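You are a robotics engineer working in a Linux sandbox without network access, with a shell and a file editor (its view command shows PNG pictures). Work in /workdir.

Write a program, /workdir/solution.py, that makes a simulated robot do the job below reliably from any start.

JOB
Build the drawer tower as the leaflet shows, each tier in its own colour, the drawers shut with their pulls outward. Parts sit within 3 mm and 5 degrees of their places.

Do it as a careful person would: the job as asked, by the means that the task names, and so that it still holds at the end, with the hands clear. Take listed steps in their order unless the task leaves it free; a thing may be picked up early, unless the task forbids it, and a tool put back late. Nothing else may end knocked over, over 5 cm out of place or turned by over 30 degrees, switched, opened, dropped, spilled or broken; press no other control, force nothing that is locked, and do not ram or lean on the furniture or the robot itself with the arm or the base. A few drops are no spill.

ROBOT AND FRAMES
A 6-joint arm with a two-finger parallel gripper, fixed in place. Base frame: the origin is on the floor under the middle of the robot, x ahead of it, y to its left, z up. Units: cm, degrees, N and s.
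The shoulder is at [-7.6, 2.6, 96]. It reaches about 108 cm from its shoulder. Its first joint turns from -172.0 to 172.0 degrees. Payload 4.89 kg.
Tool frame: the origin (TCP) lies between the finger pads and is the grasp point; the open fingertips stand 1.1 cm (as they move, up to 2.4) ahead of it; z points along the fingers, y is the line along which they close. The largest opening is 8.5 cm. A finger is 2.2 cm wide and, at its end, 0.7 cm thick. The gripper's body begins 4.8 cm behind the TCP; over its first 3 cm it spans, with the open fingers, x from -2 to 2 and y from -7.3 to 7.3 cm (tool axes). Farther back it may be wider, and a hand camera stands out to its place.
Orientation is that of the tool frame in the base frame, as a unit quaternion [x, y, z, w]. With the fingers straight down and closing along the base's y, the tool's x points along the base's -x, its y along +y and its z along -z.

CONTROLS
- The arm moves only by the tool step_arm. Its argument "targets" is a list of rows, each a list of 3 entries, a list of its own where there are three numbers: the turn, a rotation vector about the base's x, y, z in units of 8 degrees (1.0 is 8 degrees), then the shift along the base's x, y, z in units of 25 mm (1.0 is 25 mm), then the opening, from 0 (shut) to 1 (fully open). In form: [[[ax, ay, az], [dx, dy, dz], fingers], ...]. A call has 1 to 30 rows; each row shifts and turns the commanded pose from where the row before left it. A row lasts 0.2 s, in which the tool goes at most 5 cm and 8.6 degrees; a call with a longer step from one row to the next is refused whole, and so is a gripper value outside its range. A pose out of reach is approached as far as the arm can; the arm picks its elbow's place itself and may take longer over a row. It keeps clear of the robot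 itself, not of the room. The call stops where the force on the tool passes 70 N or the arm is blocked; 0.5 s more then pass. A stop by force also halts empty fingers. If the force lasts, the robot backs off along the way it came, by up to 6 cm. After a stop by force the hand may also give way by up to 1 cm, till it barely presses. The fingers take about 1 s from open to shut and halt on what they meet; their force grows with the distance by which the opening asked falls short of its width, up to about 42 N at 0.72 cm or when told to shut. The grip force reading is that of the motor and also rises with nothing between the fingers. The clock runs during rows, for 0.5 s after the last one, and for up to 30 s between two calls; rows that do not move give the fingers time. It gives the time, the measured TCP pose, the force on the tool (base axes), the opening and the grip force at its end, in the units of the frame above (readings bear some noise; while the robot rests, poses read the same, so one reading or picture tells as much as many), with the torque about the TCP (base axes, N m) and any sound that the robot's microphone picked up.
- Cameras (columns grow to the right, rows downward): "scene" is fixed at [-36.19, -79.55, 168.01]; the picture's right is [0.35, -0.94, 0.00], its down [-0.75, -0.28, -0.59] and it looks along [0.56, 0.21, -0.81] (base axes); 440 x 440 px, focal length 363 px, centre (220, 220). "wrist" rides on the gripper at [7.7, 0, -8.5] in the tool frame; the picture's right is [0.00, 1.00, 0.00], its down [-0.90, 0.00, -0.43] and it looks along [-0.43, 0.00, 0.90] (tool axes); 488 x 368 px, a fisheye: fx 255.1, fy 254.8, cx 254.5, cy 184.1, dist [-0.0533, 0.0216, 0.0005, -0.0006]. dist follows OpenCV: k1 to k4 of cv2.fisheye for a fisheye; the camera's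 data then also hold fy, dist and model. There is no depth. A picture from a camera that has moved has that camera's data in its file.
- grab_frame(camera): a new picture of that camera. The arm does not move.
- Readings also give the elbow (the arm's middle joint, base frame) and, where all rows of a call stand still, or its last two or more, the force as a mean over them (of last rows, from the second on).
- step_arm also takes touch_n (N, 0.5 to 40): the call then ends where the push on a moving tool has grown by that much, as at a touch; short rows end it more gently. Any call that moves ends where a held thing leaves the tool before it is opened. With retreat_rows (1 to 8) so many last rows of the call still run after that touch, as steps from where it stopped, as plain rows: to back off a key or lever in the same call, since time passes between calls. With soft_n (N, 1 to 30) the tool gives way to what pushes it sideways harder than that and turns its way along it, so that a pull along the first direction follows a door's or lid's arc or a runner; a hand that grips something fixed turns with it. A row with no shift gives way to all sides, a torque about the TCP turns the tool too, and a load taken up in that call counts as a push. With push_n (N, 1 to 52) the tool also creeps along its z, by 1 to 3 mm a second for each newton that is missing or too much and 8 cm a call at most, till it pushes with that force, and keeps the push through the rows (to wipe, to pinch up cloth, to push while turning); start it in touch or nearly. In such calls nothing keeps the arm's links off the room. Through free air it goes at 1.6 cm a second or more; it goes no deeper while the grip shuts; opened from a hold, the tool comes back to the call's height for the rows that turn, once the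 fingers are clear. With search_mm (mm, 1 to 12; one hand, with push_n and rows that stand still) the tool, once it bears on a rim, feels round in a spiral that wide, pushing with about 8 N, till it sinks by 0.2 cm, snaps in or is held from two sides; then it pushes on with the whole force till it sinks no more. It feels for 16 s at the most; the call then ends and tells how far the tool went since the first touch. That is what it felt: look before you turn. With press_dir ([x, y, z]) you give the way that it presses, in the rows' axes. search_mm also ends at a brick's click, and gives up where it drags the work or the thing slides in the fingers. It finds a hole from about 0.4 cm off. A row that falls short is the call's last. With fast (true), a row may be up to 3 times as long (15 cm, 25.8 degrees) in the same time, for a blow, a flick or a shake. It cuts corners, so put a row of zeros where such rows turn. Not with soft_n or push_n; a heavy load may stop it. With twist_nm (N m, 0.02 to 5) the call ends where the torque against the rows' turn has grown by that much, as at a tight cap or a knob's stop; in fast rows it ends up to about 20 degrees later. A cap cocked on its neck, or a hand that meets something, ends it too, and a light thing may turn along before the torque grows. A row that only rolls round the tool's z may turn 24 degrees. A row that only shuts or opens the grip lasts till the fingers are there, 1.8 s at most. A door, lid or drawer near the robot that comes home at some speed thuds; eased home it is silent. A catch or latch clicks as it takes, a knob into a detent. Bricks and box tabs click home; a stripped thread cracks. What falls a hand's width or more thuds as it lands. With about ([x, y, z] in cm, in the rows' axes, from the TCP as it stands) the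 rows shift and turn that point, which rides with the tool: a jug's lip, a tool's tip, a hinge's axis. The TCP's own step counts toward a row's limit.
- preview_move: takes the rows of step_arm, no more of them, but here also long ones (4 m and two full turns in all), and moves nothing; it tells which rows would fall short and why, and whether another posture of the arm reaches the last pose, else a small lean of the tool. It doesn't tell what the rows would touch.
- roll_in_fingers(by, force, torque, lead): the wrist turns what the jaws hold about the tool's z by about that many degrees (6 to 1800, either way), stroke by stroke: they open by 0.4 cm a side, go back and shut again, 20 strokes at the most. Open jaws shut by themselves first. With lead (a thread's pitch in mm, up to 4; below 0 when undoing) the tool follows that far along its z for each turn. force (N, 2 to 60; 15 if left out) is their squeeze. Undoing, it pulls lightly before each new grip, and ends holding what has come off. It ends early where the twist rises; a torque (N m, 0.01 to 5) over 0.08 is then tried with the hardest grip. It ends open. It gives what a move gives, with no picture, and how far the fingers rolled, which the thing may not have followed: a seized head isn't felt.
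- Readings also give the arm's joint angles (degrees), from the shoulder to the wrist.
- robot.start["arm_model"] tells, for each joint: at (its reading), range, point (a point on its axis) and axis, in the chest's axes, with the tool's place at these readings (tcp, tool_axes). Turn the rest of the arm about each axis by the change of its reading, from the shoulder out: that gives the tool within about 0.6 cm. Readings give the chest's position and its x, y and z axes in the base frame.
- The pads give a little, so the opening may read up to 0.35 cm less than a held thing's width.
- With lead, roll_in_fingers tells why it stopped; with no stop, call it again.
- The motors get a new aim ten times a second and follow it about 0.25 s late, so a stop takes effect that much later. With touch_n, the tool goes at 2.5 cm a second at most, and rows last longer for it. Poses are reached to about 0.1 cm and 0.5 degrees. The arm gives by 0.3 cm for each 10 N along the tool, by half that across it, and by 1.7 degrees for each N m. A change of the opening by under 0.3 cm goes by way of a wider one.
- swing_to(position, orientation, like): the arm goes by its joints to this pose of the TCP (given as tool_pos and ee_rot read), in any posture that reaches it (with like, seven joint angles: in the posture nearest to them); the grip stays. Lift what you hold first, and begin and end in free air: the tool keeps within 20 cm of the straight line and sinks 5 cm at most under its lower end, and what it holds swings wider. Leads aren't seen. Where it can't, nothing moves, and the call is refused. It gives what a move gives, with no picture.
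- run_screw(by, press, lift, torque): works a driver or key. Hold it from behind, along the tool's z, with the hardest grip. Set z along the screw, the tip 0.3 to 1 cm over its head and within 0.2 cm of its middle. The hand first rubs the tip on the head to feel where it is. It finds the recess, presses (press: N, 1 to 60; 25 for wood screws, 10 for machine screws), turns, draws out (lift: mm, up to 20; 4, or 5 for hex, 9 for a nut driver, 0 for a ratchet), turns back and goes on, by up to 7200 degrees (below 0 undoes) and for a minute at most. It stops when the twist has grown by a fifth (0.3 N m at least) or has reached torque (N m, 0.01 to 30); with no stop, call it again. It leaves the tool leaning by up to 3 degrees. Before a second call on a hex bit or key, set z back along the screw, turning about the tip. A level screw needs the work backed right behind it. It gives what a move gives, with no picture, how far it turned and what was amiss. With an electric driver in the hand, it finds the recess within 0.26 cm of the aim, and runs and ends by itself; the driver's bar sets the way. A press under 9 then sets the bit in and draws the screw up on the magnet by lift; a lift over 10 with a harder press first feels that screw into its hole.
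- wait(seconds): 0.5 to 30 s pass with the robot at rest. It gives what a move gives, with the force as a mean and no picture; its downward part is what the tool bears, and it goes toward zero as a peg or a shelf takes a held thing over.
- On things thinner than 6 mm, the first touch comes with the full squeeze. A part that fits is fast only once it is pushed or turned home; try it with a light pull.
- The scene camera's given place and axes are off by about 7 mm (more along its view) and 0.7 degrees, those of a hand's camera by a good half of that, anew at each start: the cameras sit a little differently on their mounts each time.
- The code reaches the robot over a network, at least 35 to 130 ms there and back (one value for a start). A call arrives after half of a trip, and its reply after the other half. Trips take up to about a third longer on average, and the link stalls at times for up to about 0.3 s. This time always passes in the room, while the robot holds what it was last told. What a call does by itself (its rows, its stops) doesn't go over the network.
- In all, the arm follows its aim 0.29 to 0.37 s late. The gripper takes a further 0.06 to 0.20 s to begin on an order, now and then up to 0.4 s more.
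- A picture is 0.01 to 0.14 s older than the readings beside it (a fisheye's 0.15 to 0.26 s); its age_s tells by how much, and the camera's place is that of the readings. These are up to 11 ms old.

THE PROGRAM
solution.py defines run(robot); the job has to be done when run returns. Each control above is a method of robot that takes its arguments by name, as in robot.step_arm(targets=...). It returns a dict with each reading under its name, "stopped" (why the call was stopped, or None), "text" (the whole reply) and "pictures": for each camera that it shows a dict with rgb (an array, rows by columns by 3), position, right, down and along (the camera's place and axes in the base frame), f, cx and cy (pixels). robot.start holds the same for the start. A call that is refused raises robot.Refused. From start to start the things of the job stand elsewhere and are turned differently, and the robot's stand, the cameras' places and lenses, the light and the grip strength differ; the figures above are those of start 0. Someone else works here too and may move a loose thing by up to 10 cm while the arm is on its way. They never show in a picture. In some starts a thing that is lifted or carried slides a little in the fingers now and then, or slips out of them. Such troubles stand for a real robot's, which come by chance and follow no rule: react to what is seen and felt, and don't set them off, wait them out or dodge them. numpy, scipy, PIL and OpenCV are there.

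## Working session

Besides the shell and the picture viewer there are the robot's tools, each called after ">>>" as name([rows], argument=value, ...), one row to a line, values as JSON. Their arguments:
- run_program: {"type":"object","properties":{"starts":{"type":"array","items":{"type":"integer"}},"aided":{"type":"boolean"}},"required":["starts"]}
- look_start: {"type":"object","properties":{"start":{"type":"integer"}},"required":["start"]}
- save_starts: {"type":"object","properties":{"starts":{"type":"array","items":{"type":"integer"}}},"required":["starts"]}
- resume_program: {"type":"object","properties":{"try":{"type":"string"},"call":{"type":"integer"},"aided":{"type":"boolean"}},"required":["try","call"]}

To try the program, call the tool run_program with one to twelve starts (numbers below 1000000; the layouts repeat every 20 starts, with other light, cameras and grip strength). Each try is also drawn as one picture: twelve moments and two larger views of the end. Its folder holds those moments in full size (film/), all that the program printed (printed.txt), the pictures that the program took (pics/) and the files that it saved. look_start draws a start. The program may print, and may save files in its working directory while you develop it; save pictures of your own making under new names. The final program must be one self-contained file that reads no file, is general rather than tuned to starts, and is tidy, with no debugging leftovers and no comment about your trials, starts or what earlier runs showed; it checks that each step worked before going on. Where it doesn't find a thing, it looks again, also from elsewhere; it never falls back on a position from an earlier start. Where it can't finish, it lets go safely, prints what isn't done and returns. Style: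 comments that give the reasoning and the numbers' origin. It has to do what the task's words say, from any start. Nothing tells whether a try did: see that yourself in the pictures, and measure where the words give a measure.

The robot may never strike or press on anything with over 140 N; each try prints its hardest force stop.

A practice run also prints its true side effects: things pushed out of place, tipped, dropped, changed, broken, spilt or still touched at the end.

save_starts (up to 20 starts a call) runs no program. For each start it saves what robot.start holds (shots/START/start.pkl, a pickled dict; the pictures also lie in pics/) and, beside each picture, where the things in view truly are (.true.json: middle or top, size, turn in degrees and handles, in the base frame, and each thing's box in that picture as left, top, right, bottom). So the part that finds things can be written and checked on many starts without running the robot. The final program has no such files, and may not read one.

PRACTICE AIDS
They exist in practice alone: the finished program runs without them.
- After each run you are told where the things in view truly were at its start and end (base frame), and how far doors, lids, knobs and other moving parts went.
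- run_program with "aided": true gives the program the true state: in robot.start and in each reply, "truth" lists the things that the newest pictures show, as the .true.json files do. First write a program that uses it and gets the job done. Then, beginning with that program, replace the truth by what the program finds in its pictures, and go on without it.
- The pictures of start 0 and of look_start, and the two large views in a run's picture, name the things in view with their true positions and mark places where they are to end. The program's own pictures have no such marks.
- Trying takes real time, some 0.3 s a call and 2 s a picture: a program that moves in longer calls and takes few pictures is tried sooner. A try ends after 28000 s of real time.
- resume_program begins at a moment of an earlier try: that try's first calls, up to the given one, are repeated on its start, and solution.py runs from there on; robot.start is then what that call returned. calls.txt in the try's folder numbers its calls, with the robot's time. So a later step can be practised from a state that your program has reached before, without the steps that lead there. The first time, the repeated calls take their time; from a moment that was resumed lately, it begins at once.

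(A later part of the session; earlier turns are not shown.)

```bash
cd /workdir && ls src && wc -l src/*.py solution.py && cat dev/ed.py && cat src/70_surveyor.py
```

```text
05_log.py
10_geometry.py
20_shapes.py
30_robot_model.py
40_vision.py
50_finding.py
55_paths.py
60_arm.py
65_grips.py
70_surveyor.py
75_planner.py
80_builder.py
90_run.py
     4 src/05_log.py
   128 src/10_geometry.py
   184 src/20_shapes.py
   105 src/30_robot_model.py
   402 src/40_vision.py
   301 src/50_finding.py
   109 src/55_paths.py
   113 src/60_arm.py
   103 src/65_grips.py
   314 src/70_surveyor.py
   195 src/75_planner.py
   617 src/80_builder.py
    12 src/90_run.py
  2554 solution.py
  5141 total
def sub(f,old,new):
    f='/workdir/src/'+[g for g in __import__('os').listdir('/workdir/src') if g.startswith(f)][0]
    s=open(f).read(); assert s.count(old)==1,(f,old,s.count(old)); open(f,'w').write(s.replace(old,new))
def span(f,a,b,new):
    f='/workdir/src/'+[g for g in __import__('os').listdir('/workdir/src') if g.startswith(f)][0]
    s=open(f).read(); i=s.index(a); j=s.index(b,i) if b else len(s); open(f,'w').write(s[:i]+new+s[j:])
# ---------------------------------------------------------------------------
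# Getting about and keeping track of the parts.
# ---------------------------------------------------------------------------

class Surveyor:
    def __init__(self, robot):
        self.robot, self.arm = robot, Arm(robot)
        self.kinematics, self.paths = self.arm.kinematics, Paths(self.arm.kinematics)
        self.leaflet, self.loose, self.built = None, [], []
        self.held = self.grip = self.held_view = None
        self.in_hand = self.as_taken = None     # the held part's pose in the tool frame, now and at first
        self.usual = 1.0        # how well its edges showed when it was taken
        self.slid = False       # the held part has moved in the fingers
        self.vacated = []       # where parts stood before
        self.failed = []        # the grips that have come to nothing in the present step
        self.barred = []        # where the held part could not be put down
        self.survey, self.surveyed, self.sweeps = [], [], 0

    def things(self, *but):
        return [part for part in [self.leaflet, *self.loose, *self.built] if part is not None and part not in but]

    @property
    def tower(self):
        return self.built[0].pose @ shift(z=-FEET)

    @property
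    def ahead(self):
        """The bearing of the leaflet; the kit is laid out to both sides of it."""
        return self.kinematics.polar(self.leaflet.middle)[1]

    def load(self):
        return None if self.held is None else carry_balls(self.in_hand, self.held.shape.balls)

    def way_to(self, goal):
        return self.paths.route(self.arm.pose, self.arm.joints, goal, self.arm.gap, self.things(), self.load())

    def go(self, goal, legs=None):
        arm = self.arm
        legs = legs or self.way_to(goal)
        if legs is None:
            raise Trouble("there is no clear way for the arm")
        if length(between(arm.aim, arm.pose)[:3]) > 0.6:
            arm.aim = arm.pose
        # Down among the parts, one may stand where it is not known, so the last stretch is felt for.
        guarded = len(legs) > 1 and self.paths.lowest(goal, arm.gap, self.load()) < self.paths.CRUISE
        arm.along(legs[:-1] if guarded else legs, rest=0 if guarded else 2)
        if guarded and not arm.line(goal, 0.5, rest=1, touch_n=8):
            arm.line(legs[-2][-1], stride=1.0)
            raise Trouble("the hand met something on its way")

    def look(self):
        if self.held is not None:
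            self.held.pose = self.arm.pose @ self.in_hand
        return self.arm.look()

    def look_at(self, spot, distance, turns, lean=0):
        """A picture of the spot, from the first of these headings (from straight out) that can be had."""
        bearing = self.kinematics.polar(spot)[1]
        for more, heading in itertools.product((0, 15, -15, 30, -30, 45), turns):
            # The picture is clear of the fingers round a ray that is 11 degrees off the tool's z.
            camera = shift(*spot) @ pointing(bearing + heading, lean + more) @ turn(y=-11) @ shift(z=-distance)
            goal = camera @ turn(y=11) @ shift(-7.7, 0, 8.5)
            if self.paths.room(goal, self.arm.gap if self.held else WIDEST, self.things(), self.load()) > 1.5:
                legs = self.way_to(goal)
                if legs:
                    self.go(goal, legs)
                    if not self.held and self.arm.opening < WIDEST:
                        self.arm.set_fingers(WIDEST)
                    return [self.look()]
        return []

    def face_tower(self, height, aside=0):
        """A picture of the tower's front at this height."""
        spot = carry(self.tower, [0, -3, height])
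        heading = wrap(yaw_of(self.tower) + 90 - self.kinematics.polar(spot)[1])
        # Between the robot and a near tower there may only be room to look from the side.
        views = (self.look_at(spot, 26, (heading + aside) * np.array([1, 0.5, 0]), 30)
                 or self.look_at(spot, 30, heading + np.array([25, -25, 50, -50]) * (np.sign(aside) or 1), 30))
        if not views:
            raise Trouble("the tower's front cannot be looked at")
        return views

    # --- Finding ---

    def sweep(self):
        """Pictures along two arcs round the hub, each time from other places."""
        views, stagger = [], (0, 7, -5)[self.sweeps % 3]
        self.sweeps += 1
        for radius, height, lean, bearings in ((52, 103, 0, (30, 8, -14, -36)), (74, 97, 12, (-36, -14, 8, 30))):
            for bearing in np.add(bearings, self.ahead + stagger):
                # The first joint may not get that far, and the tower may stand in the way.
                for up, less in itertools.product((0, 6), (0, 4, 8, 12)):
                    goal = shift(*self.kinematics.spot(radius, bearing + less, height + up)) @ pointing(bearing, lean)
                    legs = self.way_to(goal) if self.paths.room(goal, WIDEST, self.things(), self.load()) > 2 else None
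                    if legs:
                        self.go(goal, legs)
                        views.append(self.look())
                        break
        if len(views) < 3:
            raise Trouble("the table cannot be looked over")
        return views

    def chart(self, views, spots, margin, cell):
        """The leaflet and the tower have the kit's colours too, so they are left out."""
        return Chart(views, spots, margin, cell, [self.leaflet, *(part for part in self.built if part.kind in PLATES)])

    def whole_chart(self, views, cell):
        rim = [self.kinematics.spot(r, self.ahead + b, 0) for r in (35, 110) for b in range(-55, 50, 5)]
        return self.chart(views, rim, 2, cell)

    def missing(self, kind, colour, count):
        return count - sum((part.kind, part.colour) == (kind, colour) for part in [*self.things(), self.held] if part)

    def lacking(self):
        return [(kind, colour) for kind, colour, count in KIT if self.missing(kind, colour, count)]

    def rack_slots(self, kind):
        """The slots in which such parts stand or stood, and the next ones."""
        known = [part.pose for part in self.loose + self.vacated if part.kind == kind and in_rack(part)]
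        slots = []
        for step, pose in itertools.product((0, 1, -1, 2, -2), known):
            slot = pose @ shift(step * RACKED[kind])
            if all(length((slot - other)[:3, 3]) > 1.5 for other in slots):
                slots.append(slot)
        return slots

    def find_missing(self, chart, kit=KIT):
        for kind, colour, count in kit:
            while self.missing(kind, colour, count):
                # Racked parts hide each other and look like a tray's rim, so the first one found gives the rack.
                slots = kind in RACKED and self.rack_slots(kind)
                fallen = bool(self.surveyed)    # once the work has begun, a missing part may have been dropped
                choices = [slots or likely_places(kind, colour, chart, UPRIGHT),
                           *(likely_places(kind, colour, chart, attitude) for attitude in TUMBLED.get(kind, []) * fallen)]
                if fallen and kind == "side":
                    choices.append(likely_places(kind, colour, chart, UPRIGHT, ON_TABS))
                found = confirm(kind, colour, 1 if kind in RACKED else self.missing(kind, colour, count),
                                choices, chart.views, self.things(), fallen)
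                self.loose += found
                if not found or kind not in RACKED:
                    break

    def calibrate_camera(self, views):
        """Seeing the same parts from all sides shows how the camera really sits on the hand."""
        target = min(self.loose, key=lambda part: abs(self.kinematics.polar(part.middle)[0] - 60))
        close = [view for distance, heading, lean in ((22, 0, 15), (27, -110, 0), (20, -60, -10), (20, 60, -10), (27, 110, 0))
                 for view in self.look_at(target.middle, distance, [heading, 0.7 * heading], lean)]
        for _ in range(3):
            for view in close:
                align(view, self.loose)
            calibrate(self.loose, views + close, (4, 3, 2), 2)
        # The camera's height shows least well. But each part lies on the table or a tray, which ties it down.
        rises = np.linspace(-0.5, 0.5, 101)
        heights = np.array([underside(part) - TABLE for part in self.loose]) + rises[:, None]
        misfit = np.minimum(np.abs(heights), np.abs(heights - TRAY)).clip(0, 0.15).sum(1)
        rise = rises[(misfit + 0.2 * np.abs(rises)).argmin()]
        self.arm.mount[:3, 3] += rise * views[0].given[2, :3]
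        for part in self.loose:
            part.pose = settled(part, nearest_views(part, views + close, 5), self.things(part)).pose
        calibrate(self.loose, views + close, (4, 3, 2, 2), 1e-3)
        # With the camera well placed, these views score 0.8 and more.
        if len(close) < 3 or min(support(self.loose, [view], []) for view in close) < 0.7:
            raise Trouble("the hand camera's pictures do not agree with each other")
        self.arm.agree_with_camera(views + close)
        log("mount", untwist(self.arm.mount), rise, self.arm.offset)
        return close

    def review(self, views):
        """Forget the loose parts that these fresh views should show but do not; returns them."""
        gone = []
        for part in self.loose:
            showing = [view for view in views if shown(part, view, self.things(part)) > 0.6
                       and length(part.middle - view.camera[:3, 3]) < 40]
            if showing and not self.refit(part, nearest_views(part, showing, 2)):
                gone.append(part)
        self.loose = [part for part in self.loose if part not in gone]
        self.vacated += gone
        return gone

    def look_around(self, spot):
        """Take stock anew near this spot; a part may have been moved by up to 10 cm."""
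        spot = np.r_[spot[:2], TABLE + 2]
        views = [view for turns in ([-50, -25], [0], [50, 25]) for view in self.look_at(spot, 31, turns)]
        self.review(views)
        self.find_missing(self.chart(views, spot, 22, 0.3))
        log("around", spot, len(views), "lacking", self.lacking())
        return views

    def search(self):
        """Look for the missing parts: along the racks from near by, then over the whole table."""
        for kind in RACKED:
            slots = self.rack_slots(kind)
            if slots and any(lacked == kind for lacked, _ in self.lacking()):
                self.look_around(max((slot[:3, 3] for slot in slots[:6]), key=self.kinematics.polar))
        if self.lacking():
            views = self.sweep()
            self.review(views)
            self.find_missing(self.whole_chart(views, 0.35))
        log("search: lacking", self.lacking())

    def find_leaflet(self):
        """If the arm hides the leaflet from the scene camera, it turns aside."""
        hub, begin = shift(*self.kinematics.hub), self.arm.pose
        for angle in (0, 30, -15):
            if angle:
                self.arm.line(hub @ turn(z=angle) @ inverse(hub) @ begin, rest=2)
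            self.leaflet = find_leaflet([self.arm.overview()], self.kinematics.hub)
            if self.leaflet:
                return
        raise Trouble("the leaflet was not found")

    def measure_leaflet(self, views):
        """The scene camera places it to about 3 cm. That is too coarse, as a part may be put right beside it."""
        sheet = Part("sheet", "white", self.leaflet.pose)
        foot = shift(*sheet.pose[:3, 3]) @ turn(z=yaw_of(sheet.pose))
        fit([sheet], views, self.loose, foot, (3, 3, 1e-3, 1e-3, 1e-3, 4), (4, 4, 0, 0, 0, 4))
        log("leaflet", round(support([sheet], views, self.loose), 2), untwist(inverse(foot) @ sheet.pose @ turn(x=30)))
        if support([sheet], views, self.loose) > 0.75:
            self.leaflet = Part("leaflet", "white", sheet.pose)

    def take_stock(self):
        if self.leaflet is None:
            self.find_leaflet()
        if not self.sweeps:
            self.arm.unfold(self.ahead + 20)
        views, self.loose = self.sweep(), []
        for _ in range(2):      # the first parts found already show most of the camera's error
            if set(self.lacking()) & {entry[:2] for entry in KIT[:5]}:
                self.find_missing(self.whole_chart(views, 0.5), KIT[:5])
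                calibrate(self.loose, views, (6, 5, 4, 3, 2), 2)
        if len(self.loose) < 3:
            raise Trouble("too few of the large parts were found to check the camera by")
        close = self.calibrate_camera(views)
        self.measure_leaflet(views + close)
        for part in self.review(close):
            close += self.look_around(part.middle)
        self.survey = views + close
        self.find_missing(self.whole_chart(self.survey, 0.35))
        self.search()
        if self.lacking() and self.sweeps < 4:      # one part may have been taken for another, so begin anew once
            raise Trouble("no {1} {0} was found".format(*self.lacking()[0]))
        self.surveyed = [part.at(part.pose) for part in self.things()]

    # --- Measuring ---

    def refit(self, part, views, enough=BORNE_OUT):
        """Measure a resting part anew. False if it is no longer there."""
        others = self.things(part)
        trial = settled(part, views, others)
        if part.on_end:     # it is mostly seen edge-on, so its place was known best when it was put down
            trial = max(part, trial, key=lambda one: support([one], views, others) + 0.15 * (one is part))
            trial = part.at(trial.pose)
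        trial.facing = part.facing
        face_about(trial, views, others)
        score = judge(trial, views, others)
        log("  refit", views[-1].id, part, round(score, 2), round(trial.facing, 1), between(part.pose, trial.pose))
        if score > enough:
            part.pose, part.facing = trial.pose, trial.facing
        return score > enough

    @property
    def edgewise(self):
        """The camera looks along a side or divider that is held by its faces."""
        return self.held.kind in RACKED and self.grip.width < 1

    def measure_held(self, resting=False, enough=0.3):
        """Take a picture and see how the part lies in the fingers; returns the picture."""
        view, part, tool, others = self.look(), self.held, self.arm.pose, self.things()
        pads = tool @ shift(z=tip_ahead(self.grip.width) - 1)
        if self.edgewise:
            part.pose = tool @ self.as_taken
            self.slid = track_edgewise(part, view, grip_frame(part, pads))
        elif resting:       # not lifted yet, so it is still level
            fit([part], [view], others, grip_frame(part, pads),
                (0.15, 0.1, 0.05, 0.3, 0.15, 0.5), (0.3, 0.15, 0, 0, 0, 0), (3, 2, 2))
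            log("  taken", view.id, part, round(support([part], [view], others), 2), untwist(inverse(self.in_hand) @ inverse(tool) @ part.pose))
        else:
            track_held(part, view, others, grip_frame(part, pads), self.usual)
        score = support([part], [view], others)
        if score < enough:
            raise Trouble(f"the {part} is not seen in the fingers")
        self.in_hand, self.held_view, self.usual = inverse(tool) @ part.pose, view, score if resting else self.usual
        return view

    def measure_built(self, parts, riders, views):
        """Fit built parts as one; the riders, which include them, are moved along."""
        held = [self.held] if self.held else []
        move(riders, np.eye(4), untwist(nudge_of(riders, views, self.things(*riders) + held)))
        others = self.things(*parts) + held
        trials = steady_fit(parts, views, others)
        score = support(trials, views, others)
        log("  track", views[0].id, parts[0], round(score, 2), untwist(inverse(parts[0].pose) @ trials[0].pose)[[0, 1, 5]])
        if score < 0.45:
            raise Trouble(f"the {parts[0]} is not seen where it was built")
        move(riders, np.eye(4), untwist(trials[0].pose @ inverse(parts[0].pose)))

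    def tier_at(self, place):
        """The plates and sides round this place. Only they count, as each joint has a little play."""
        floor = self.tower[2, 3] + FEET + (place[2, 3] - 0.5) // TIER * TIER
        return [part for part in self.built
                if part.kind in (*PLATES, "side") and -0.3 < part.pose[2, 3] - floor < TIER + 0.3]

    def datum(self, kind, place, views=None):
        """The tower's frame as the parts show it on which this one is seated."""
        if views:
            self.measure_built(self.tier_at(place), self.built, views)
        if kind != "divider":
            return self.tower
        inside = [part for part in self.built if part.kind in ("wide drawer", "divider")]
        if views:
            self.measure_built(inside, inside, views)
        return inside[0].pose @ inverse(WIDE_PLACE)
```

```bash
cd /workdir && cat src/50_finding.py && grep -n "overview" -A14 src/60_arm.py | head -60
```

```text
# ---------------------------------------------------------------------------
# Finding: pictures are laid flat onto level planes, where templates are slid over them.
# ---------------------------------------------------------------------------

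class Chart:
    """Maps of colours and of edges, for any height, averaged over the views."""

    DIRECTIONS = 12

    def __init__(self, views, spots, margin, cell, hiders=()):
        """It covers the spots and `margin` around them. What the `hiders` hide is left out."""
        self.views, self.cell, self.hiders, self.layers = views, cell, hiders, {}
        spots = np.atleast_2d(spots)[:, :2]
        axes = [np.arange(a - margin, b + margin, cell) for a, b in zip(spots.min(0), spots.max(0))]
        self.xy = np.stack(np.meshgrid(*axes, indexing="ij"), -1)
        self.free = [view.uncovered() for view in views]

    def layer(self, z):
        """Keys are the colours' names, the numbers of the edges' directions, and "seen"."""
        if z not in self.layers:
            size, sums = self.xy.shape[:2], collections.defaultdict(float)
            points = np.c_[self.xy.reshape(-1, 2), np.full(np.prod(size), z)]
            for view, free in zip(self.views, self.free):
                uv, inside = view.project(points)
                for part in self.hiders:
                    back, outline = inverse(part.pose), part.shape.outline + [[-0.4], [0.4]]
                    inside &= ~ray_blocked(carry(back, view.camera[:3, 3]), carry(back, points), outline)
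                uv = uv.reshape(*size, 2).astype(np.float32)
                seen = inside.reshape(size) * cv2.remap(free, uv, None, cv2.INTER_NEAREST)
                # A view counts less the farther off and the more aslant it is.
                rays = points - view.camera[:3, 3]
                weight = (seen * (30 * rays[:, 2] / (rays ** 2).sum(1)).reshape(size) ** 4).astype(np.float32)
                if weight.any():
                    sums["seen"] += weight
                    for key, value in self.features(view.colours(uv)):
                        sums[key] += weight * value
            total = sums.pop("seen", np.zeros(size, np.float32))
            self.layers[z] = collections.defaultdict(lambda: 0 * total, seen=total)
            self.layers[z].update({key: value / (total + 1e-6) for key, value in sums.items()})
        return self.layers[z]

    def features(self, flat):
        for colour, mask in colour_masks(flat).items():
            yield colour, cv2.blur(mask.astype(np.float32), (3, 3))
        gx, gy = (cv2.Sobel(flat, -1, *order, scale=1 / 8) for order in ((0, 1), (1, 0)))
        cosine, sine = (cv2.GaussianBlur(part.sum(2), (0, 0), 0.8) for part in (gx * gx - gy * gy, 2 * gx * gy))
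        for i in range(self.DIRECTIONS):
            angle = 2 * np.pi * i / self.DIRECTIONS
            across = np.maximum(0, -float(np.cos(angle)) * cosine - float(np.sin(angle)) * sine)
            strength = across / (across + 0.02 ** 2)
            # Only edges within some 20 degrees of this direction count.
            yield i, strength * (across / (np.hypot(cosine, sine) + 1e-9)) ** 2

    def places(self, template, yaws, count):
        """The best places (score, pose) for a template of rows (x, y, z, colour or direction, weight)."""
        xy = np.array([row[:2] for row in template])
        margin = int(np.linalg.norm(xy, axis=1).max() / self.cell) + 2
        padded, size, peaks = {}, self.xy.shape[:2], []
        for yaw in yaws:
            score = np.zeros(size, np.float32)
            offsets = np.round(xy @ turn(z=yaw)[:2, :2].T / self.cell).astype(int) + margin
            for (i, j), (_, _, z, feature, weight) in zip(offsets, template):
                if not isinstance(feature, str):
                    feature = round((feature + yaw) * self.DIRECTIONS / 180) % self.DIRECTIONS
                key = round(z), feature, weight
                if key not in padded:
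                    padded[key] = np.pad(np.float32(weight) * self.layer(round(z))[feature], margin)
                score += padded[key][i:i + size[0], j:j + size[1]]
            cells = np.argwhere((score == cv2.dilate(score, np.ones((7, 7)))) & (score > 0.6 * score.max()))
            peaks += [(score[i, j], *self.xy[i, j], yaw) for i, j in cells]
        best = []
        for score, x, y, yaw in sorted(peaks, reverse=True):
            if all(np.hypot(x - b[1], y - b[2]) > 1.6 or abs(wrap(yaw - b[3])) > 25 for b in best):
                best.append((score, x, y, yaw))
                if len(best) == count:
                    break
        return [(score, shift(x, y) @ turn(z=yaw)) for score, x, y, yaw in best]


# The leaflet is an A3 sheet that leans back by 30 degrees. These are its coloured pictures and
# some blank spots, in cm to the right of and up from the middle of its lower edge.
LEAFLET_MARKS = {
    "blue": [(10, 4.5), (14.5, 3), (9, 7), (-4, 6), (-16, 4.7), (-8, 14), (8, 13.5), (16, 13.5), (0, 13.3)],
    "pink": [(14.2, 6.2), (-4, 2.3), (-2.8, 7.7), (-13, 8.5), (-16, 1.8), (-16, 11), (-8, 11), (0, 11), (8, 11),
             (16, 11), (-16, 21), (-8, 20.3), (0, 20.5), (8, 20), (16.5, 19.8)],
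    "white": [(3, 5), (-9.5, 5), (18.5, 4), (12, 28.5), (-12, 2), (4, 12), (-4, 13), (12, 12), (-4, 19), (4, 19)]}


def find_leaflet(views, hub):
    """The leaflet, or None unless at least half of its marks are seen."""
    template = [(a, b * 0.5, TABLE + b * 0.866, colour, 1 / 34)
                for colour, marks in LEAFLET_MARKS.items() for a, b in marks]
    for share, pose in Chart(views, hub, 130, 0.8).places(template, range(-180, 180, 3), 30):
        # The kit has the same colours. But the leaflet stands behind it and faces the robot, to be read.
        away = pose[:2, 3] - hub[:2]
        if share > 0.5 and length(away) > 70 and away @ pose[:2, 1] > 0.75 * length(away):
            return Part("leaflet from afar", "white", shift(z=TABLE) @ pose @ turn(x=-30))
    return None


def resting(kind, attitude, level):
    """The pose of a part in this attitude, with its middle over the origin and its underside so far above the table."""
    shape = SHAPES[kind]
    middle, lowest = carry(attitude, shape.middle), carry(attitude, shape.corners)[:, 2].min()
    return shift(-middle[0], -middle[1], TABLE + level - lowest) @ attitude


def template_of(part):
    """The level edges and the coloured spots that the part shows from above."""
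    shape, rows = part.shape, []
    eye = carry(inverse(part.pose), part.middle + [0, 0, 200])
    points, along = carry(part.pose, shape.points), shape.along @ part.pose[:3, :3].T
    keep = (shape.outer & (np.abs(along[:, 2]) < 0.1) & (shape.outward @ part.pose[2, :3] > 0)
            & ~ray_blocked(eye, shape.probes, shape.boxes))
    for point, way in zip(points[keep], along[keep]):
        if all(length(point - row[:3]) > 0.9 for row in rows):
            rows.append((*point, np.degrees(np.arctan2(way[1], way[0]))))
    spots = carry(part.pose, shape.spots[~ray_blocked(eye, shape.spots, shape.boxes)])
    colour = part.colour
    if colour == "white":       # in shade it is as grey as the trays, so only faces in full light count
        spots, colour = spots[box_distance(carry(inverse(part.pose), spots - [0, 0, 0.04]), shape.boxes) < 0], "bright"
    spots = spots[spots[:, 2] > TABLE + 0.45]
    spots = spots[::len(spots) // 24 + 1]
    # The few edges across a long part tell more than the many along it.
    counts = collections.Counter(round(row[3]) % 180 for row in rows)
    weights = np.array([counts[round(row[3]) % 180] ** -0.6 for row in rows])
    return ([(*row, 0.6 * weight / weights.sum()) for row, weight in zip(rows, weights)]
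            + [(*spot, colour, 0.4 / len(spots)) for spot in spots])


def clash(a, b, slack):
    """Would the two parts reach into each other's outlines by more than `slack`, or be one and the same?"""
    def gap(one, other):
        balls = one.shape.balls
        return (box_distance(carry(inverse(other.pose) @ one.pose, balls[:, :3]), other.shape.outline) - balls[:, 3]).min()
    return length(a.middle - b.middle) < 1.5 or gap(a, b) < -slack or gap(b, a) < -slack


def shown(part, view, others=()):
    """The share of the part that the view should show."""
    return view.visible(carry(part.pose, part.shape.balls[::3, :3]), others).mean()


def nearest_views(part, views, count):
    """The views that show most of the part, and largest."""
    return sorted(views, key=lambda view: shown(part, view) / length(part.middle - view.camera[:3, 3]))[-count:]


ON_TABS = -0.1      # a side that has landed on its tabs stands this much lower than a rack would hold it


def underside(part):
    """Height of the surface on which the part stands."""
    return carry(part.pose, part.shape.corners)[:, 2].min() + {"base": -FEET, "side": ON_TABS}.get(part.kind, 0) * part.upright


def in_rack(part):
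    return part.kind in RACKED and tilt_of(part.pose) < 3 and abs(underside(part) - TABLE - TRAY) < 0.2


def raised(part):
    """It has fallen onto something."""
    return underside(part) > TABLE + TRAY + 0.3


def levelled(part, level=None):
    """The part's pose with its underside at this level, or else on the table or a tray, whichever is nearer."""
    height = underside(part) - TABLE
    return shift(z=(TRAY * (height > TRAY / 2) if level is None else level) - height) @ part.pose


BORNE_OUT = 0.62    # parts in their true places score 0.75 to 0.98


def judge(part, views, others):
    """How well the pictures bear out the part in its place, from 0 to 1."""
    return support([part], views, others) * min(1, colour_share(part, views, others) / 0.7)


def evidence(part, views, others):
    """To weigh poses against each other: an edge that is seen speaks for one about as much as a missing edge against it."""
    hit, total = tally([part], views, others)
    return hit - 0.45 * total


def face_about(part, views, others):
    """Only a pull, a low wall or an opening tells front from back, so weigh both ways, over all views so far."""
    if not part.upright:    # from farther off, an open side looks like a closed one
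        views = [view for view in views if length(part.middle - view.camera[:3, 3]) < 26]
    elif part.kind in ALIKE:
        return
    centre = shift(z=part.shape.middle[2])
    twin = part.at(part.pose @ centre @ turn(*180 * np.round(part.pose[2, :3])) @ inverse(centre))
    part.facing += evidence(part, views, others) - evidence(twin, views, others)
    if part.facing < 0:
        part.pose, part.facing = twin.pose, -part.facing


def likely_places(kind, colour, chart, attitude, level=TRAY / 2):
    """Poses at which the chart looks like such a part in this attitude, best first.
    The usual level serves for table and tray."""
    model = Part(kind, colour, resting(kind, attitude, level))
    yaws = range(0, 360 // len(ALIKE.get(kind, [0])) if model.upright else 360, 5)
    return [pose @ model.pose for _, pose in chart.places(template_of(model), yaws, 40)]


def slide_onto_colour(divider, views, others):
    """An upright divider's ends are too short to fit by. But nothing else has its colour, so it is slid along
    its length, by up to 2 cm, till all that stands out of the rack shows that colour."""
    step, (_, half, top) = 0.05, divider.shape.high
    along = np.arange(-half - 2, half + 2 + step / 2, step)
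    points = carry(divider.pose, [(0, y, z) for y in along for z in np.linspace(RACK_TOP - TRAY, top - step, 4)])
    misses = sum(view.visible(points, others) & ~shows_colour(view, points, divider.colour) for view in views)
    counts = np.convolve(misses.reshape(len(along), -1).sum(1), np.ones(round(2 * half / step) + 1), "valid")
    slides = np.linspace(-2, 2, len(counts))
    divider.pose = divider.pose @ shift(y=slides[(counts + 4 * np.abs(slides)).argmin()])


def settled(guess, views, others, across=0.7):
    """The guess fitted to the views, on the table or on a tray, whichever they bear out better."""
    levels = (0, TRAY)
    if guess.kind in RACKED and tilt_of(guess.pose) < 20:       # the racks stand on a tray
        levels = (TRAY,) if underside(guess) > TABLE else (ON_TABS, TRAY)
    if raised(guess):
        levels = (underside(guess) - TABLE,)
    tries = [guess.at(levelled(guess, level)) for level in levels]
    for part in tries:
        fit([part], views, others, resting_frame(part), (1, 1, 0.02, 1e-3, 1e-3, 6), (across, 0.7, 0, 0, 0, 4), (3, 2, 2))
        if part.kind == "divider" and in_rack(part) and views:
            slide_onto_colour(part, views, others)
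    return max(tries, key=lambda part: support([part], views, others))


def propped(part, views, others):
    """The part as it is or, if the views clearly bear that out better, with one side propped up."""
    frame, tries = resting_frame(part), [part]
    for axis, angle in itertools.product("xy", (-12, -6, 6, 12)):
        tries.append(settled(part.at(frame @ turn(**{axis: angle}) @ inverse(frame) @ part.pose), views, others))
        fit(tries[-1:], views, others, resting_frame(tries[-1]), (0.3, 0.3, 0.3, 3, 3, 2), (0, 0, 0.3, 3, 3, 0))
    return max(tries, key=lambda trial: support([trial], views, others) + 0.08 * (trial is part))


def confirm(kind, colour, count, choices, views, others, fallen):
    """Fit the first few guesses that lie clear of the `others`; returns up to `count` true parts.

    Each of the choices is a list of poses in one attitude. A `fallen` part may lie on a rim or on its neighbour.
    """
    def clear_of(things, part, more=0):
        slack = 1.0 if fallen and not (kind in RACKED and part.upright) else 0.3
        return not any(clash(part, thing, slack + more) for thing in things)

    def possible(part):     # what little shows of a place that is mostly hidden would fit almost anything
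        return (raised(part) or clear_of(others, part, 0.3)) and any(shown(part, view, others) > 0.35 for view in views)

    scored, found = [], []
    for poses in choices:
        for guess in itertools.islice(filter(possible, (Part(kind, colour, pose) for pose in poses)), 3 + 3 * count):
            near = nearest_views(guess, views, 4)
            across = 1.3 if kind in RACKED else 0.7     # the chart may take a thin part's lower edge for its upper one
            part = settled(guess, near, others, across)
            if judge(part, near, others) > 0.4:     # from nearer by, a second fit may get it right
                part = max(part, settled(part, near, others, across), key=lambda part: support([part], near, others))
                if fallen and not (kind in RACKED and part.upright):
                    part = propped(part, near, others)
                face_about(part, nearest_views(part, views, 6), others)
                log("  guess", part, part.middle, round(tilt_of(part.pose)), round(judge(part, near, others), 2), round(evidence(part, near, others), 1)) if fallen else None
                # Out of its rack, a thin part has so few edges that other things may happen to fit them.
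                stray = fallen and kind in RACKED and not in_rack(guess)
                if judge(part, near, others) > BORNE_OUT and not (stray and evidence(part, near, others) < 10):
                    scored.append((evidence(part, near, others), part))
    for weight, part in sorted(scored, key=lambda pair: -pair[0]):
        # A flat side may lie on the base, within its outline. There it needs a little more evidence.
        if len(found) < count and (clear_of(found + others, part) or part.flat and weight > 12):
            found.append(part)
    return found


def bare_spots(views, around, reach, things, vacated):
    """A measure for points: how far inside the bare table they lie, or inside a `vacated` part's place."""
    chart = Chart(views, around, reach, 0.5, things)
    layer, size = chart.layer(TABLE), chart.xy.shape[:2]

    def distance(part):
        cells = np.dstack([chart.xy, np.full(size, part.middle[2])]).reshape(-1, 3)
        return box_distance(carry(inverse(part.pose), cells), part.shape.outline).reshape(size)

    shaded = np.min([distance(part) for part in things], 0) < 4       # shadows have edges too
    plain = np.max([layer[i] for i in range(chart.DIRECTIONS)], 0) < 0.5
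    bare = np.where(shaded, layer["bright"] > 0.7, (layer["bright"] > 0.85) & plain)
    for part in vacated:
        on_table = underside(part) < TABLE + TRAY / 2       # on a tray, its rim may be hidden right behind the part
        bare |= distance(part) < (np.where(layer["seen"] > 0, 1.5, 3) if on_table else 0.5)
    bare = np.pad(cv2.morphologyEx(bare.astype(np.uint8), cv2.MORPH_CLOSE, np.ones((2, 2)))[1:-1, 1:-1], 1)
    inside = cv2.distanceTransform(bare, cv2.DIST_L2, 5) * chart.cell

    def depth(points):
        index = np.round((points[..., :2] - chart.xy[0, 0]) / chart.cell).astype(int).clip(0, np.array(size) - 1)
        return inside[index[..., 0], index[..., 1]]
    return depth


88:    def overview(self):
89-        return View(self.robot.grab_frame(camera="scene")["pictures"]["scene"], np.eye(4))
90-
91-    def unfold(self, bearing):
92-        """From wherever the arm starts, bring it into the posture of Kinematics, high over the table's near edge."""
93-        goal = self.kinematics.joints(shift(*self.kinematics.spot(50, bearing, 106)) @ pointing(bearing))
94-        if self.joints[1] < -45:
95-            self.swing_over()
96-        self.along([[self.kinematics.tool(q) for q in np.linspace(self.joints, goal, 40)[1:]]], rest=1)
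97-
98-    def swing_over(self):
99-        """Bent over backward, the arm lies beside the robot's mast, which stands at (-8.5, -18).
100-
101-        With the first joint at 10 degrees the mast is 15 cm off the arm's free side. There the upper arm
102-        rises with the hand hanging down. Short swings keep to that way.
```

```bash
cd /workdir && cat src/80_builder.py | sed -n 1,330p
```

```text
# ---------------------------------------------------------------------------
# Handling the parts.
# ---------------------------------------------------------------------------

class Builder(Planner):
    TRIES = 7       # for any one step
    troubles = 0    # so far, over all steps

    def pick(self, part, grip):
        arm = self.arm
        # A part that has been found at the same place again and again is there, even if it shows poorly from close by.
        expected, enough = part.pose, max(0.42, BORNE_OUT - 0.06 * len(self.failed))
        self.failed.append(grip)
        arm.set_fingers(max(grip.open, PEEP))
        self.go(self.hover_over(part, grip))
        seen = self.refit(part, [self.look()], enough)
        if not seen and not part.upright:       # it may lie in another way than it seemed to, so it has to be found anew
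            self.loose.remove(part)
        if not seen or abs(between(expected, part.pose)[5]) > 10:
            raise Trouble(f"the {part} does not stand as it was last seen")
        self.reach_for(part, grip)
        self.close_on(part, grip)
        self.loose.remove(part)
        self.vacated.append(part.at(part.pose))
        try:
            if not self.edgewise:
                self.measure_held(resting=True, enough=enough - 0.12)
        except Trouble:     # it was moved after the last look, so it is let go where it stands
            self.loose.append(self.release())
            self.rise_from(part)
            raise
        self.failed.clear()
        arm.line(shift(z=LIFT[part.kind]) @ arm.aim, stride=1.0, rest=2)
        log("  lifted", arm.gap, arm.force, arm.reply["time"])
        self.measure_held()

    def reach_for(self, part, grip):
        """From over the part, feel down until it is between the fingers."""
        arm, above, way = self.arm, self.hover_over(part, grip, 1.0), self.way_out(part, grip)
        arm.set_fingers(grip.open)
        arm.line(above, rest=1)
        arm.settle(above, within=0.07)
        if not arm.line(shift(*way * between(arm.pose, part.pose @ grip.taking)[2]) @ arm.aim, stride=0.5, rest=1, touch_n=5):
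            arm.line(shift(*way * 5) @ arm.aim)
            raise Trouble(f"the fingers met something on their way down to the {part}")

    def close_on(self, part, grip, tipped=True):
        """The fingers centre the part and square it to themselves; in their own plane it stays as it was."""
        arm = self.arm
        off = untwist(inverse(arm.pose) @ part.pose @ (grip.taking if tipped else grip.tool))
        arm.set_fingers(0)
        arm.follow([], 2)
        log("  gripped", arm.gap, arm.reply["finger_force"], arm.force, off)
        if abs(arm.gap - grip.width) > min(0.4, grip.width / 2):
            arm.set_fingers(grip.open)
            raise Trouble(f"the fingers did not close on the {part}")
        self.in_hand = self.as_taken = twist(off * (1, 0, 1, 0, 1, 0)) @ inverse(grip.tool)
        self.held, self.grip, arm.holding = part, grip, grip.width

    def release(self):
        arm, part = self.arm, self.held
        part.pose = arm.pose @ self.in_hand
        self.held = None
        arm.set_fingers(self.grip.let_go)
        arm.follow([], 1)
        return part

    def rise_from(self, part):
        """Up out of the part, to where it can be seen between the fingers."""
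        arm = self.arm
        rise = between(arm.pose, self.hover_over(part, self.grip))[2] + 1
        arm.line(shift(*self.way_out(part, self.grip) * min(rise, HEADROOM)) @ arm.aim, stride=1.0)
        arm.set_fingers(WIDEST if self.paths.room(arm.pose, WIDEST, self.things()) > 0.8 else arm.opening)
        arm.follow([], 1)
        return self.look()

    def lower(self, depth, force):
        """Down by up to this much. True if the push has grown by `force` before that."""
        return not self.arm.line(shift(z=-depth) @ self.arm.aim, stride=0.2 if depth < 2.5 else 0.35, touch_n=force)

    def set_down(self, goal):
        """Put the held part on the table or a tray, by feel."""
        self.go(shift(z=3) @ goal @ inverse(self.in_hand))
        with contextlib.suppress(Trouble):      # however it has slid, it can be put down
            self.measure_held()
        self.arm.line(shift(z=TRAY + 0.7) @ goal @ inverse(self.in_hand), stride=0.5, touch_n=4)
        self.lower(TRAY + 1.5, 2.5)
        part = self.release()
        part.pose = levelled(part.at(nudged(goal, between(goal, part.pose) * (1, 1, 1, 0, 0, 1))))
        self.loose.append(part)
        if not self.refit(part, [self.rise_from(part)]):
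            raise Trouble(f"the {part} does not stand where it was put")

    # --- From above ---

    def vantages(self, over, parts):
        """A held plate hides what is under it. These poses beside `over` leave most of the parts in view."""
        points = np.vstack([carry(part.pose, part.shape.points[::3]) for part in parts])

        def worth(tool):
            seen = self.held_view.imagined_from(tool).visible(points, [self.held.at(tool @ self.in_hand)])
            return seen.mean() - length(between(over, tool)) / 100
        return sorted((shift(x, y, 1) @ over for x, y in itertools.product(range(-12, 13, 3), repeat=2)), key=worth)[:-12:-1]

    def goal_in(self, place):
        """Where the held part is to go, as its newest picture shows the tower."""
        goal = self.datum(self.held.kind, place, [self.held_view]) @ place
        if self.held.kind in ("side", "deck", "top"):   # else they end at the back of their play, which adds up over six joints
            goal = shift(*-0.05 * self.tower[:3, 1]) @ goal
        return goal

    def sight(self, place):
        """Bring the held part near its place and measure both in one picture, so that the camera's errors cancel."""
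        kind = self.held.kind
        # A side would come within 1 mm of the back wall, so it keeps outboard while it is below its top.
        outboard = shift(0.6 * np.sign(place[0, 3]) if kind == "side" else 0)
        over = shift(z=LEAD_IN[kind] + 1.5) @ self.datum(kind, place) @ outboard @ place @ inverse(self.in_hand)
        hovers = self.vantages(over, self.tier_at(place)[1:]) if kind in ("deck", "top") else []
        self.go(next((hover for hover in hovers if self.way_to(hover)), over))
        self.measure_held()
        goal = self.goal_in(place)
        if hovers:
            self.arm.line(shift(z=LEAD_IN[kind] + 3) @ goal @ inverse(self.in_hand), stride=2.0, rest=2)
            self.measure_held()
        return goal

    def square_up(self, goal):
        """Stand a side that has slid on its tabs, just beside their slots, and grip it anew."""
        arm, part, beside = self.arm, self.held, goal @ shift(0, 0.7, LEAD_IN["side"])
        arm.line(shift(z=0.7) @ beside @ inverse(self.in_hand), stride=0.3, rest=1, touch_n=3)
        if self.lower(1.8, 2.5):
            standing = untwist(inverse(beside) @ arm.pose @ self.in_hand)
            log("  stood", standing)
            part.pose = beside @ shift(y=standing[1])
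            arm.set_fingers(self.grip.width + 0.5)      # so little that it cannot fall over
            arm.line(part.pose @ self.grip.tool, stride=0.3, rest=2, touch_n=4)
            self.close_on(part, self.grip, tipped=False)
        arm.line(shift(z=0.6) @ arm.aim, stride=0.5, rest=2)
        self.measure_held()
        if self.slid:       # a slide that is only imagined would make it seem home when it stands on its tabs
            self.in_hand = self.as_taken

    def back_off(self, ready):
        """Up from what the held part has met, to see whether that has moved it in the fingers."""
        self.arm.line(shift(z=max(0, between(self.arm.pose, ready)[2]) + 0.7) @ self.arm.aim, stride=0.5, rest=2)
        self.measure_held()

    def feel_in(self, goal):
        """Lower the held part to this pose. If it meets something on the way, raise it again and say False."""
        arm, depth, home = self.arm, LEAD_IN[self.held.kind], goal @ inverse(self.in_hand)
        target = ready = shift(z=depth + 0.3) @ home
        for _ in range(3 * arm.line(ready, stride=0.5, rest=1, touch_n=4)):
            arm.settle(target)
            self.lower(between(home, arm.pose)[2] + 0.8, 4)
            log("  seat", untwist(inverse(goal) @ arm.pose @ self.in_hand), arm.gap)
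            if between(home, arm.pose)[2] < min(depth / 2, 1.2):
                return True
            # The joints lag unevenly as they start, so it may have strayed. It now barely presses and can be slid over.
            target = shift(z=between(ready, arm.pose)[2] + 0.03) @ ready
            if length(between(arm.pose, target)[:2]) < 0.06:
                break
        self.back_off(ready)
        return False

    def ease_in(self, goal):
        """The same for the wide drawer, which has only 1 mm to spare on each side.

        It dips its left edge between the sides and moves over to the left one, which leaves room for the right
        edge. It comes down 7 mm ahead of the back wall, and is slid back just above the floor.
        """
        arm = self.arm
        way = [goal @ shift(x, y, z) @ turn(y=roll) @ inverse(self.in_hand) for x, y, z, roll in (
            (0.13, -0.7, WALL + 0.7, -3), (0.13, -0.7, WALL, -3), (-0.17, -0.7, WALL, -3), (-0.17, -0.7, WALL - 0.7, 0),
            (0, -0.7, WALL - 1.2, 0), (0, -0.7, 0.6, 0), (0, 0, 0.6, 0))]
        for pose in way:
            if not arm.line(pose, stride=0.3, rest=1, touch_n=3):
                log("  seat", untwist(inverse(goal) @ arm.pose @ self.in_hand), arm.gap)
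                self.back_off(way[0])
                return False
            arm.settle(pose, 0.07, 0.1)
            log("  eased", untwist(inverse(goal) @ arm.pose @ self.in_hand), arm.force)
        self.lower(1.2, 3)
        log("  seat", untwist(inverse(goal) @ arm.pose @ self.in_hand), arm.gap)
        return True

    def insert(self, approach, relocate):
        """Put the held part into the pose that `approach` brings it over, and let go. The tabs' chamfers
        catch an error of 1.5 mm, so where it does not go in, places that far around are tried."""
        kind = self.held.kind
        for radius, angles in ((0.15, (90, 270, 0, 180)), (0.2, (45, 225, 135, 315)), (0.32, range(0, 360, 45))):
            goal, view = approach(), self.held_view
            for count, aside in enumerate([(0, 0), (0, 0), *(radius * turn(z=angle)[:2, 0] for angle in angles)]):
                if kind == "side" and (count == 2 or self.slid):
                    self.square_up(goal)
                if kind == "side" and self.held_view is not view:   # the tries may have pushed the light tower aside
                    goal = relocate()
                if (self.ease_in if kind == "wide drawer" else self.feel_in)(goal @ shift(*aside)):
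                    part = self.release()
                    part.pose = goal
                    return part
        raise Trouble(f"the {self.held} does not go in")

    def seat(self, place):
        part = self.insert(lambda: self.sight(place), lambda: self.goal_in(place))
        part.place = place
        self.built.append(part)
        view = self.rise_from(part)
        if part.kind == "divider":      # seen edge-on, it would look the same if it stood up at one end
            self.arm.line(shift(*-2 * place[0, 3] * self.tower[:3, 0]) @ self.arm.aim, rest=2)
            view = self.look()
        self.check_built(part, [view])

    def lay_down(self, goal):
        def approach():
            self.go(shift(z=LEAD_IN[self.held.kind] + 1.5) @ goal @ inverse(self.in_hand))
            self.measure_held()
            return goal

        if not in_rack(self.held.at(goal)):
            return self.set_down(goal)
        self.loose.append(self.insert(approach, lambda: goal))
        self.rise_from(self.loose[-1])

    # --- From the front ---

    def thread(self, goal, outward, out):
        """Push the held drawer on till it stands `out` or catches on the tower's front; returns how far it stands out.

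        Its back passes the sides' front edges at 9.45 cm and the start of the deck's middle rib at 8.9 cm.
        Between these it is eased outward, away from the rib, as it can no longer catch on the side.
        """
        arm, way = self.arm, goal[:3, 1]

        def push(by, stride):
            arm.line(shift(*way * by) @ arm.aim, stride, rest=1, touch_n=2.5)
            log("  slid", untwist(inverse(goal) @ arm.pose @ self.in_hand), arm.force, bool(arm.stopped))
            return -untwist(inverse(goal) @ arm.pose @ self.in_hand)[1]

        left = push(1.1, 0.15)
        for _ in range(4):
            if 8.55 < left < 9.35:
                arm.line(shift(*outward * 0.11 - way * max(0, 9.2 - left)) @ arm.aim, stride=0.15, rest=1)
                left = push(max(left, 9.2) - 8.3, 0.15)
        for _ in range(3):
            if BALANCED < left < 8.55:
                left = push(left - out, 0.4)
        return left

    def slide_in(self, place):
        """Put the held drawer most of the way into its opening, let go, and push it shut."""
        arm = self.arm
        goal = self.tower @ place
        out = self.left_out(self.grip, goal, self.things()) or 3.8
        way, outward = goal[:3, 1], goal[:3, 0] * np.sign(place[0, 3])
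        farther, before = (goal @ shift(0, -distance, 0.25) @ inverse(self.in_hand) for distance in (13, 11))
        self.go(farther if self.way_to(farther) else before)
        # It has about 1 mm to spare on each side, and 2 mm above and below when it is 0.24 cm up.
        for inward, up in ((0.05, 0.27), (0.17, 0.38), (0.05, 0.45), (0.1, 0.12), (-0.08, 0.3), (0.28, 0.3), (0.1, 0.6)):
            self.measure_held()
            ready = shift(*outward * -inward) @ goal @ shift(0, -10.3, up) @ inverse(self.in_hand)
            arm.line(ready, stride=0.5, rest=1)
            arm.settle(ready, upright=0.06)
            left = self.thread(goal, outward, out)
            if left < BALANCED:
                break
            arm.line(shift(*way * (left - 11)) @ arm.aim, stride=0.5, rest=2)
        else:
            raise Trouble(f"the {self.held} catches on the tower")
        arm.line(shift(z=-0.15) @ arm.aim)
        part = self.release()
        part.pose, part.place = goal @ shift(y=-left), place
        self.built.append(part)
        arm.line(shift(*way * -4.5) @ arm.aim, stride=1.0)
        self.shut(part)
        self.check_built(part, self.face_tower(place[2, 3] + 2))

    def shut(self, drawer):
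        """Push on the drawer's pull with the shut fingers until it is home."""
        arm, goal, way = self.arm, self.tower @ drawer.place, self.tower[:3, 1]
        out = -untwist(inverse(goal) @ drawer.pose)[1]
        # The front edge of the fingertips passes 0.4 cm under the pull, which ends 5.97 cm from the middle.
        # They aim 1 mm beyond that, as the arm may stop short by as much.
        home = goal @ shift(0, -5.97 + 0.1, 1.88) @ pointing(90, 20) @ shift(1.1, 0, -tip_ahead(0))
        before = shift(*way * -(out + 1.2)) @ home
        if length(between(arm.pose, before)[:3]) > 7:
            farther = shift(*way * -3) @ before     # out of reach before a tower that stands near the robot
            self.go(farther if self.way_to(farther) else before)
        arm.set_fingers(0)
        arm.line(before, stride=1.5, rest=1)
        arm.line(shift(*way * -0.6) @ home, stride=0.4, rest=1, touch_n=3)
        for _ in range(3):
            arm.line(shift(*way * (between(arm.pose, home)[:3] @ way)) @ arm.aim, stride=0.1, rest=1, touch_n=2)
            short = between(arm.pose, home)[:3] @ way
            log("  pushed", (arm.stopped or "")[:30], round(short, 2), arm.force)
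            if short < 0.08:
                break
        drawer.pose = goal @ shift(y=-max(0, short))
        arm.line(shift(*way * -3) @ arm.aim, stride=1.0)

    # --- Checking ---

    def measure_error(self, part, views):
        """How far a built part is off its place (shift and turn), or None if it is not seen there.

        Edges of like colour are faint and easily mistaken, so its own place counts unless another is clearly better.
        """
        goal, others = self.datum(part.kind, part.place, views) @ part.place, self.things(part)
        placed, astray = part.at(goal), part.at(part.pose)
        fit([placed], views, others, goal, (0.1, 0.15, 0.05, 0.2, 0.2, 0.6), reaches=(3, 2, 2))
        fit([astray], views, others, part.pose, (0.3, 0.3, 0.1, 1, 1, 2), (0.3, 0.6, 0, 0, 0, 1.5))
        trial = max(placed, astray, key=lambda trial: support([trial], views, others) + 0.08 * (trial is placed))
        error, score = untwist(inverse(goal) @ trial.pose), support([trial], views, others)
        log("  check", views[0].id, part, round(score, 2), error, "" if trial is placed else "ASTRAY %.2f" % support([placed], views, others))
        if score > 0.45 and "drawer" in part.kind:
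            part.pose = goal @ twist(error * (1, 1, 0, 0, 0, 1))
        return error if score > 0.45 else None

    def check_built(self, part, views):
        """A part that none of three looks shows in its place counts as loose again."""
        # Drawers may still stand out. A divider's ends show poorly, but the drawer's walls hold them.
        limits = (0.3, 5 if "drawer" in part.kind else 1 if part.kind == "divider" else 0.3, 0.3, 4, 4, 4)
        for aside in (None, 25, -25):
            if aside:
                views = self.face_tower(part.place[2, 3] + 2, aside) + views[-1:] * (aside > 0)
            error = self.measure_error(part, views)
            if error is not None and (np.abs(error) < limits).all():
                return
        self.built.remove(part)
        if error is not None:
            part.pose = self.datum(part.kind, part.place) @ part.place @ twist(error)
```

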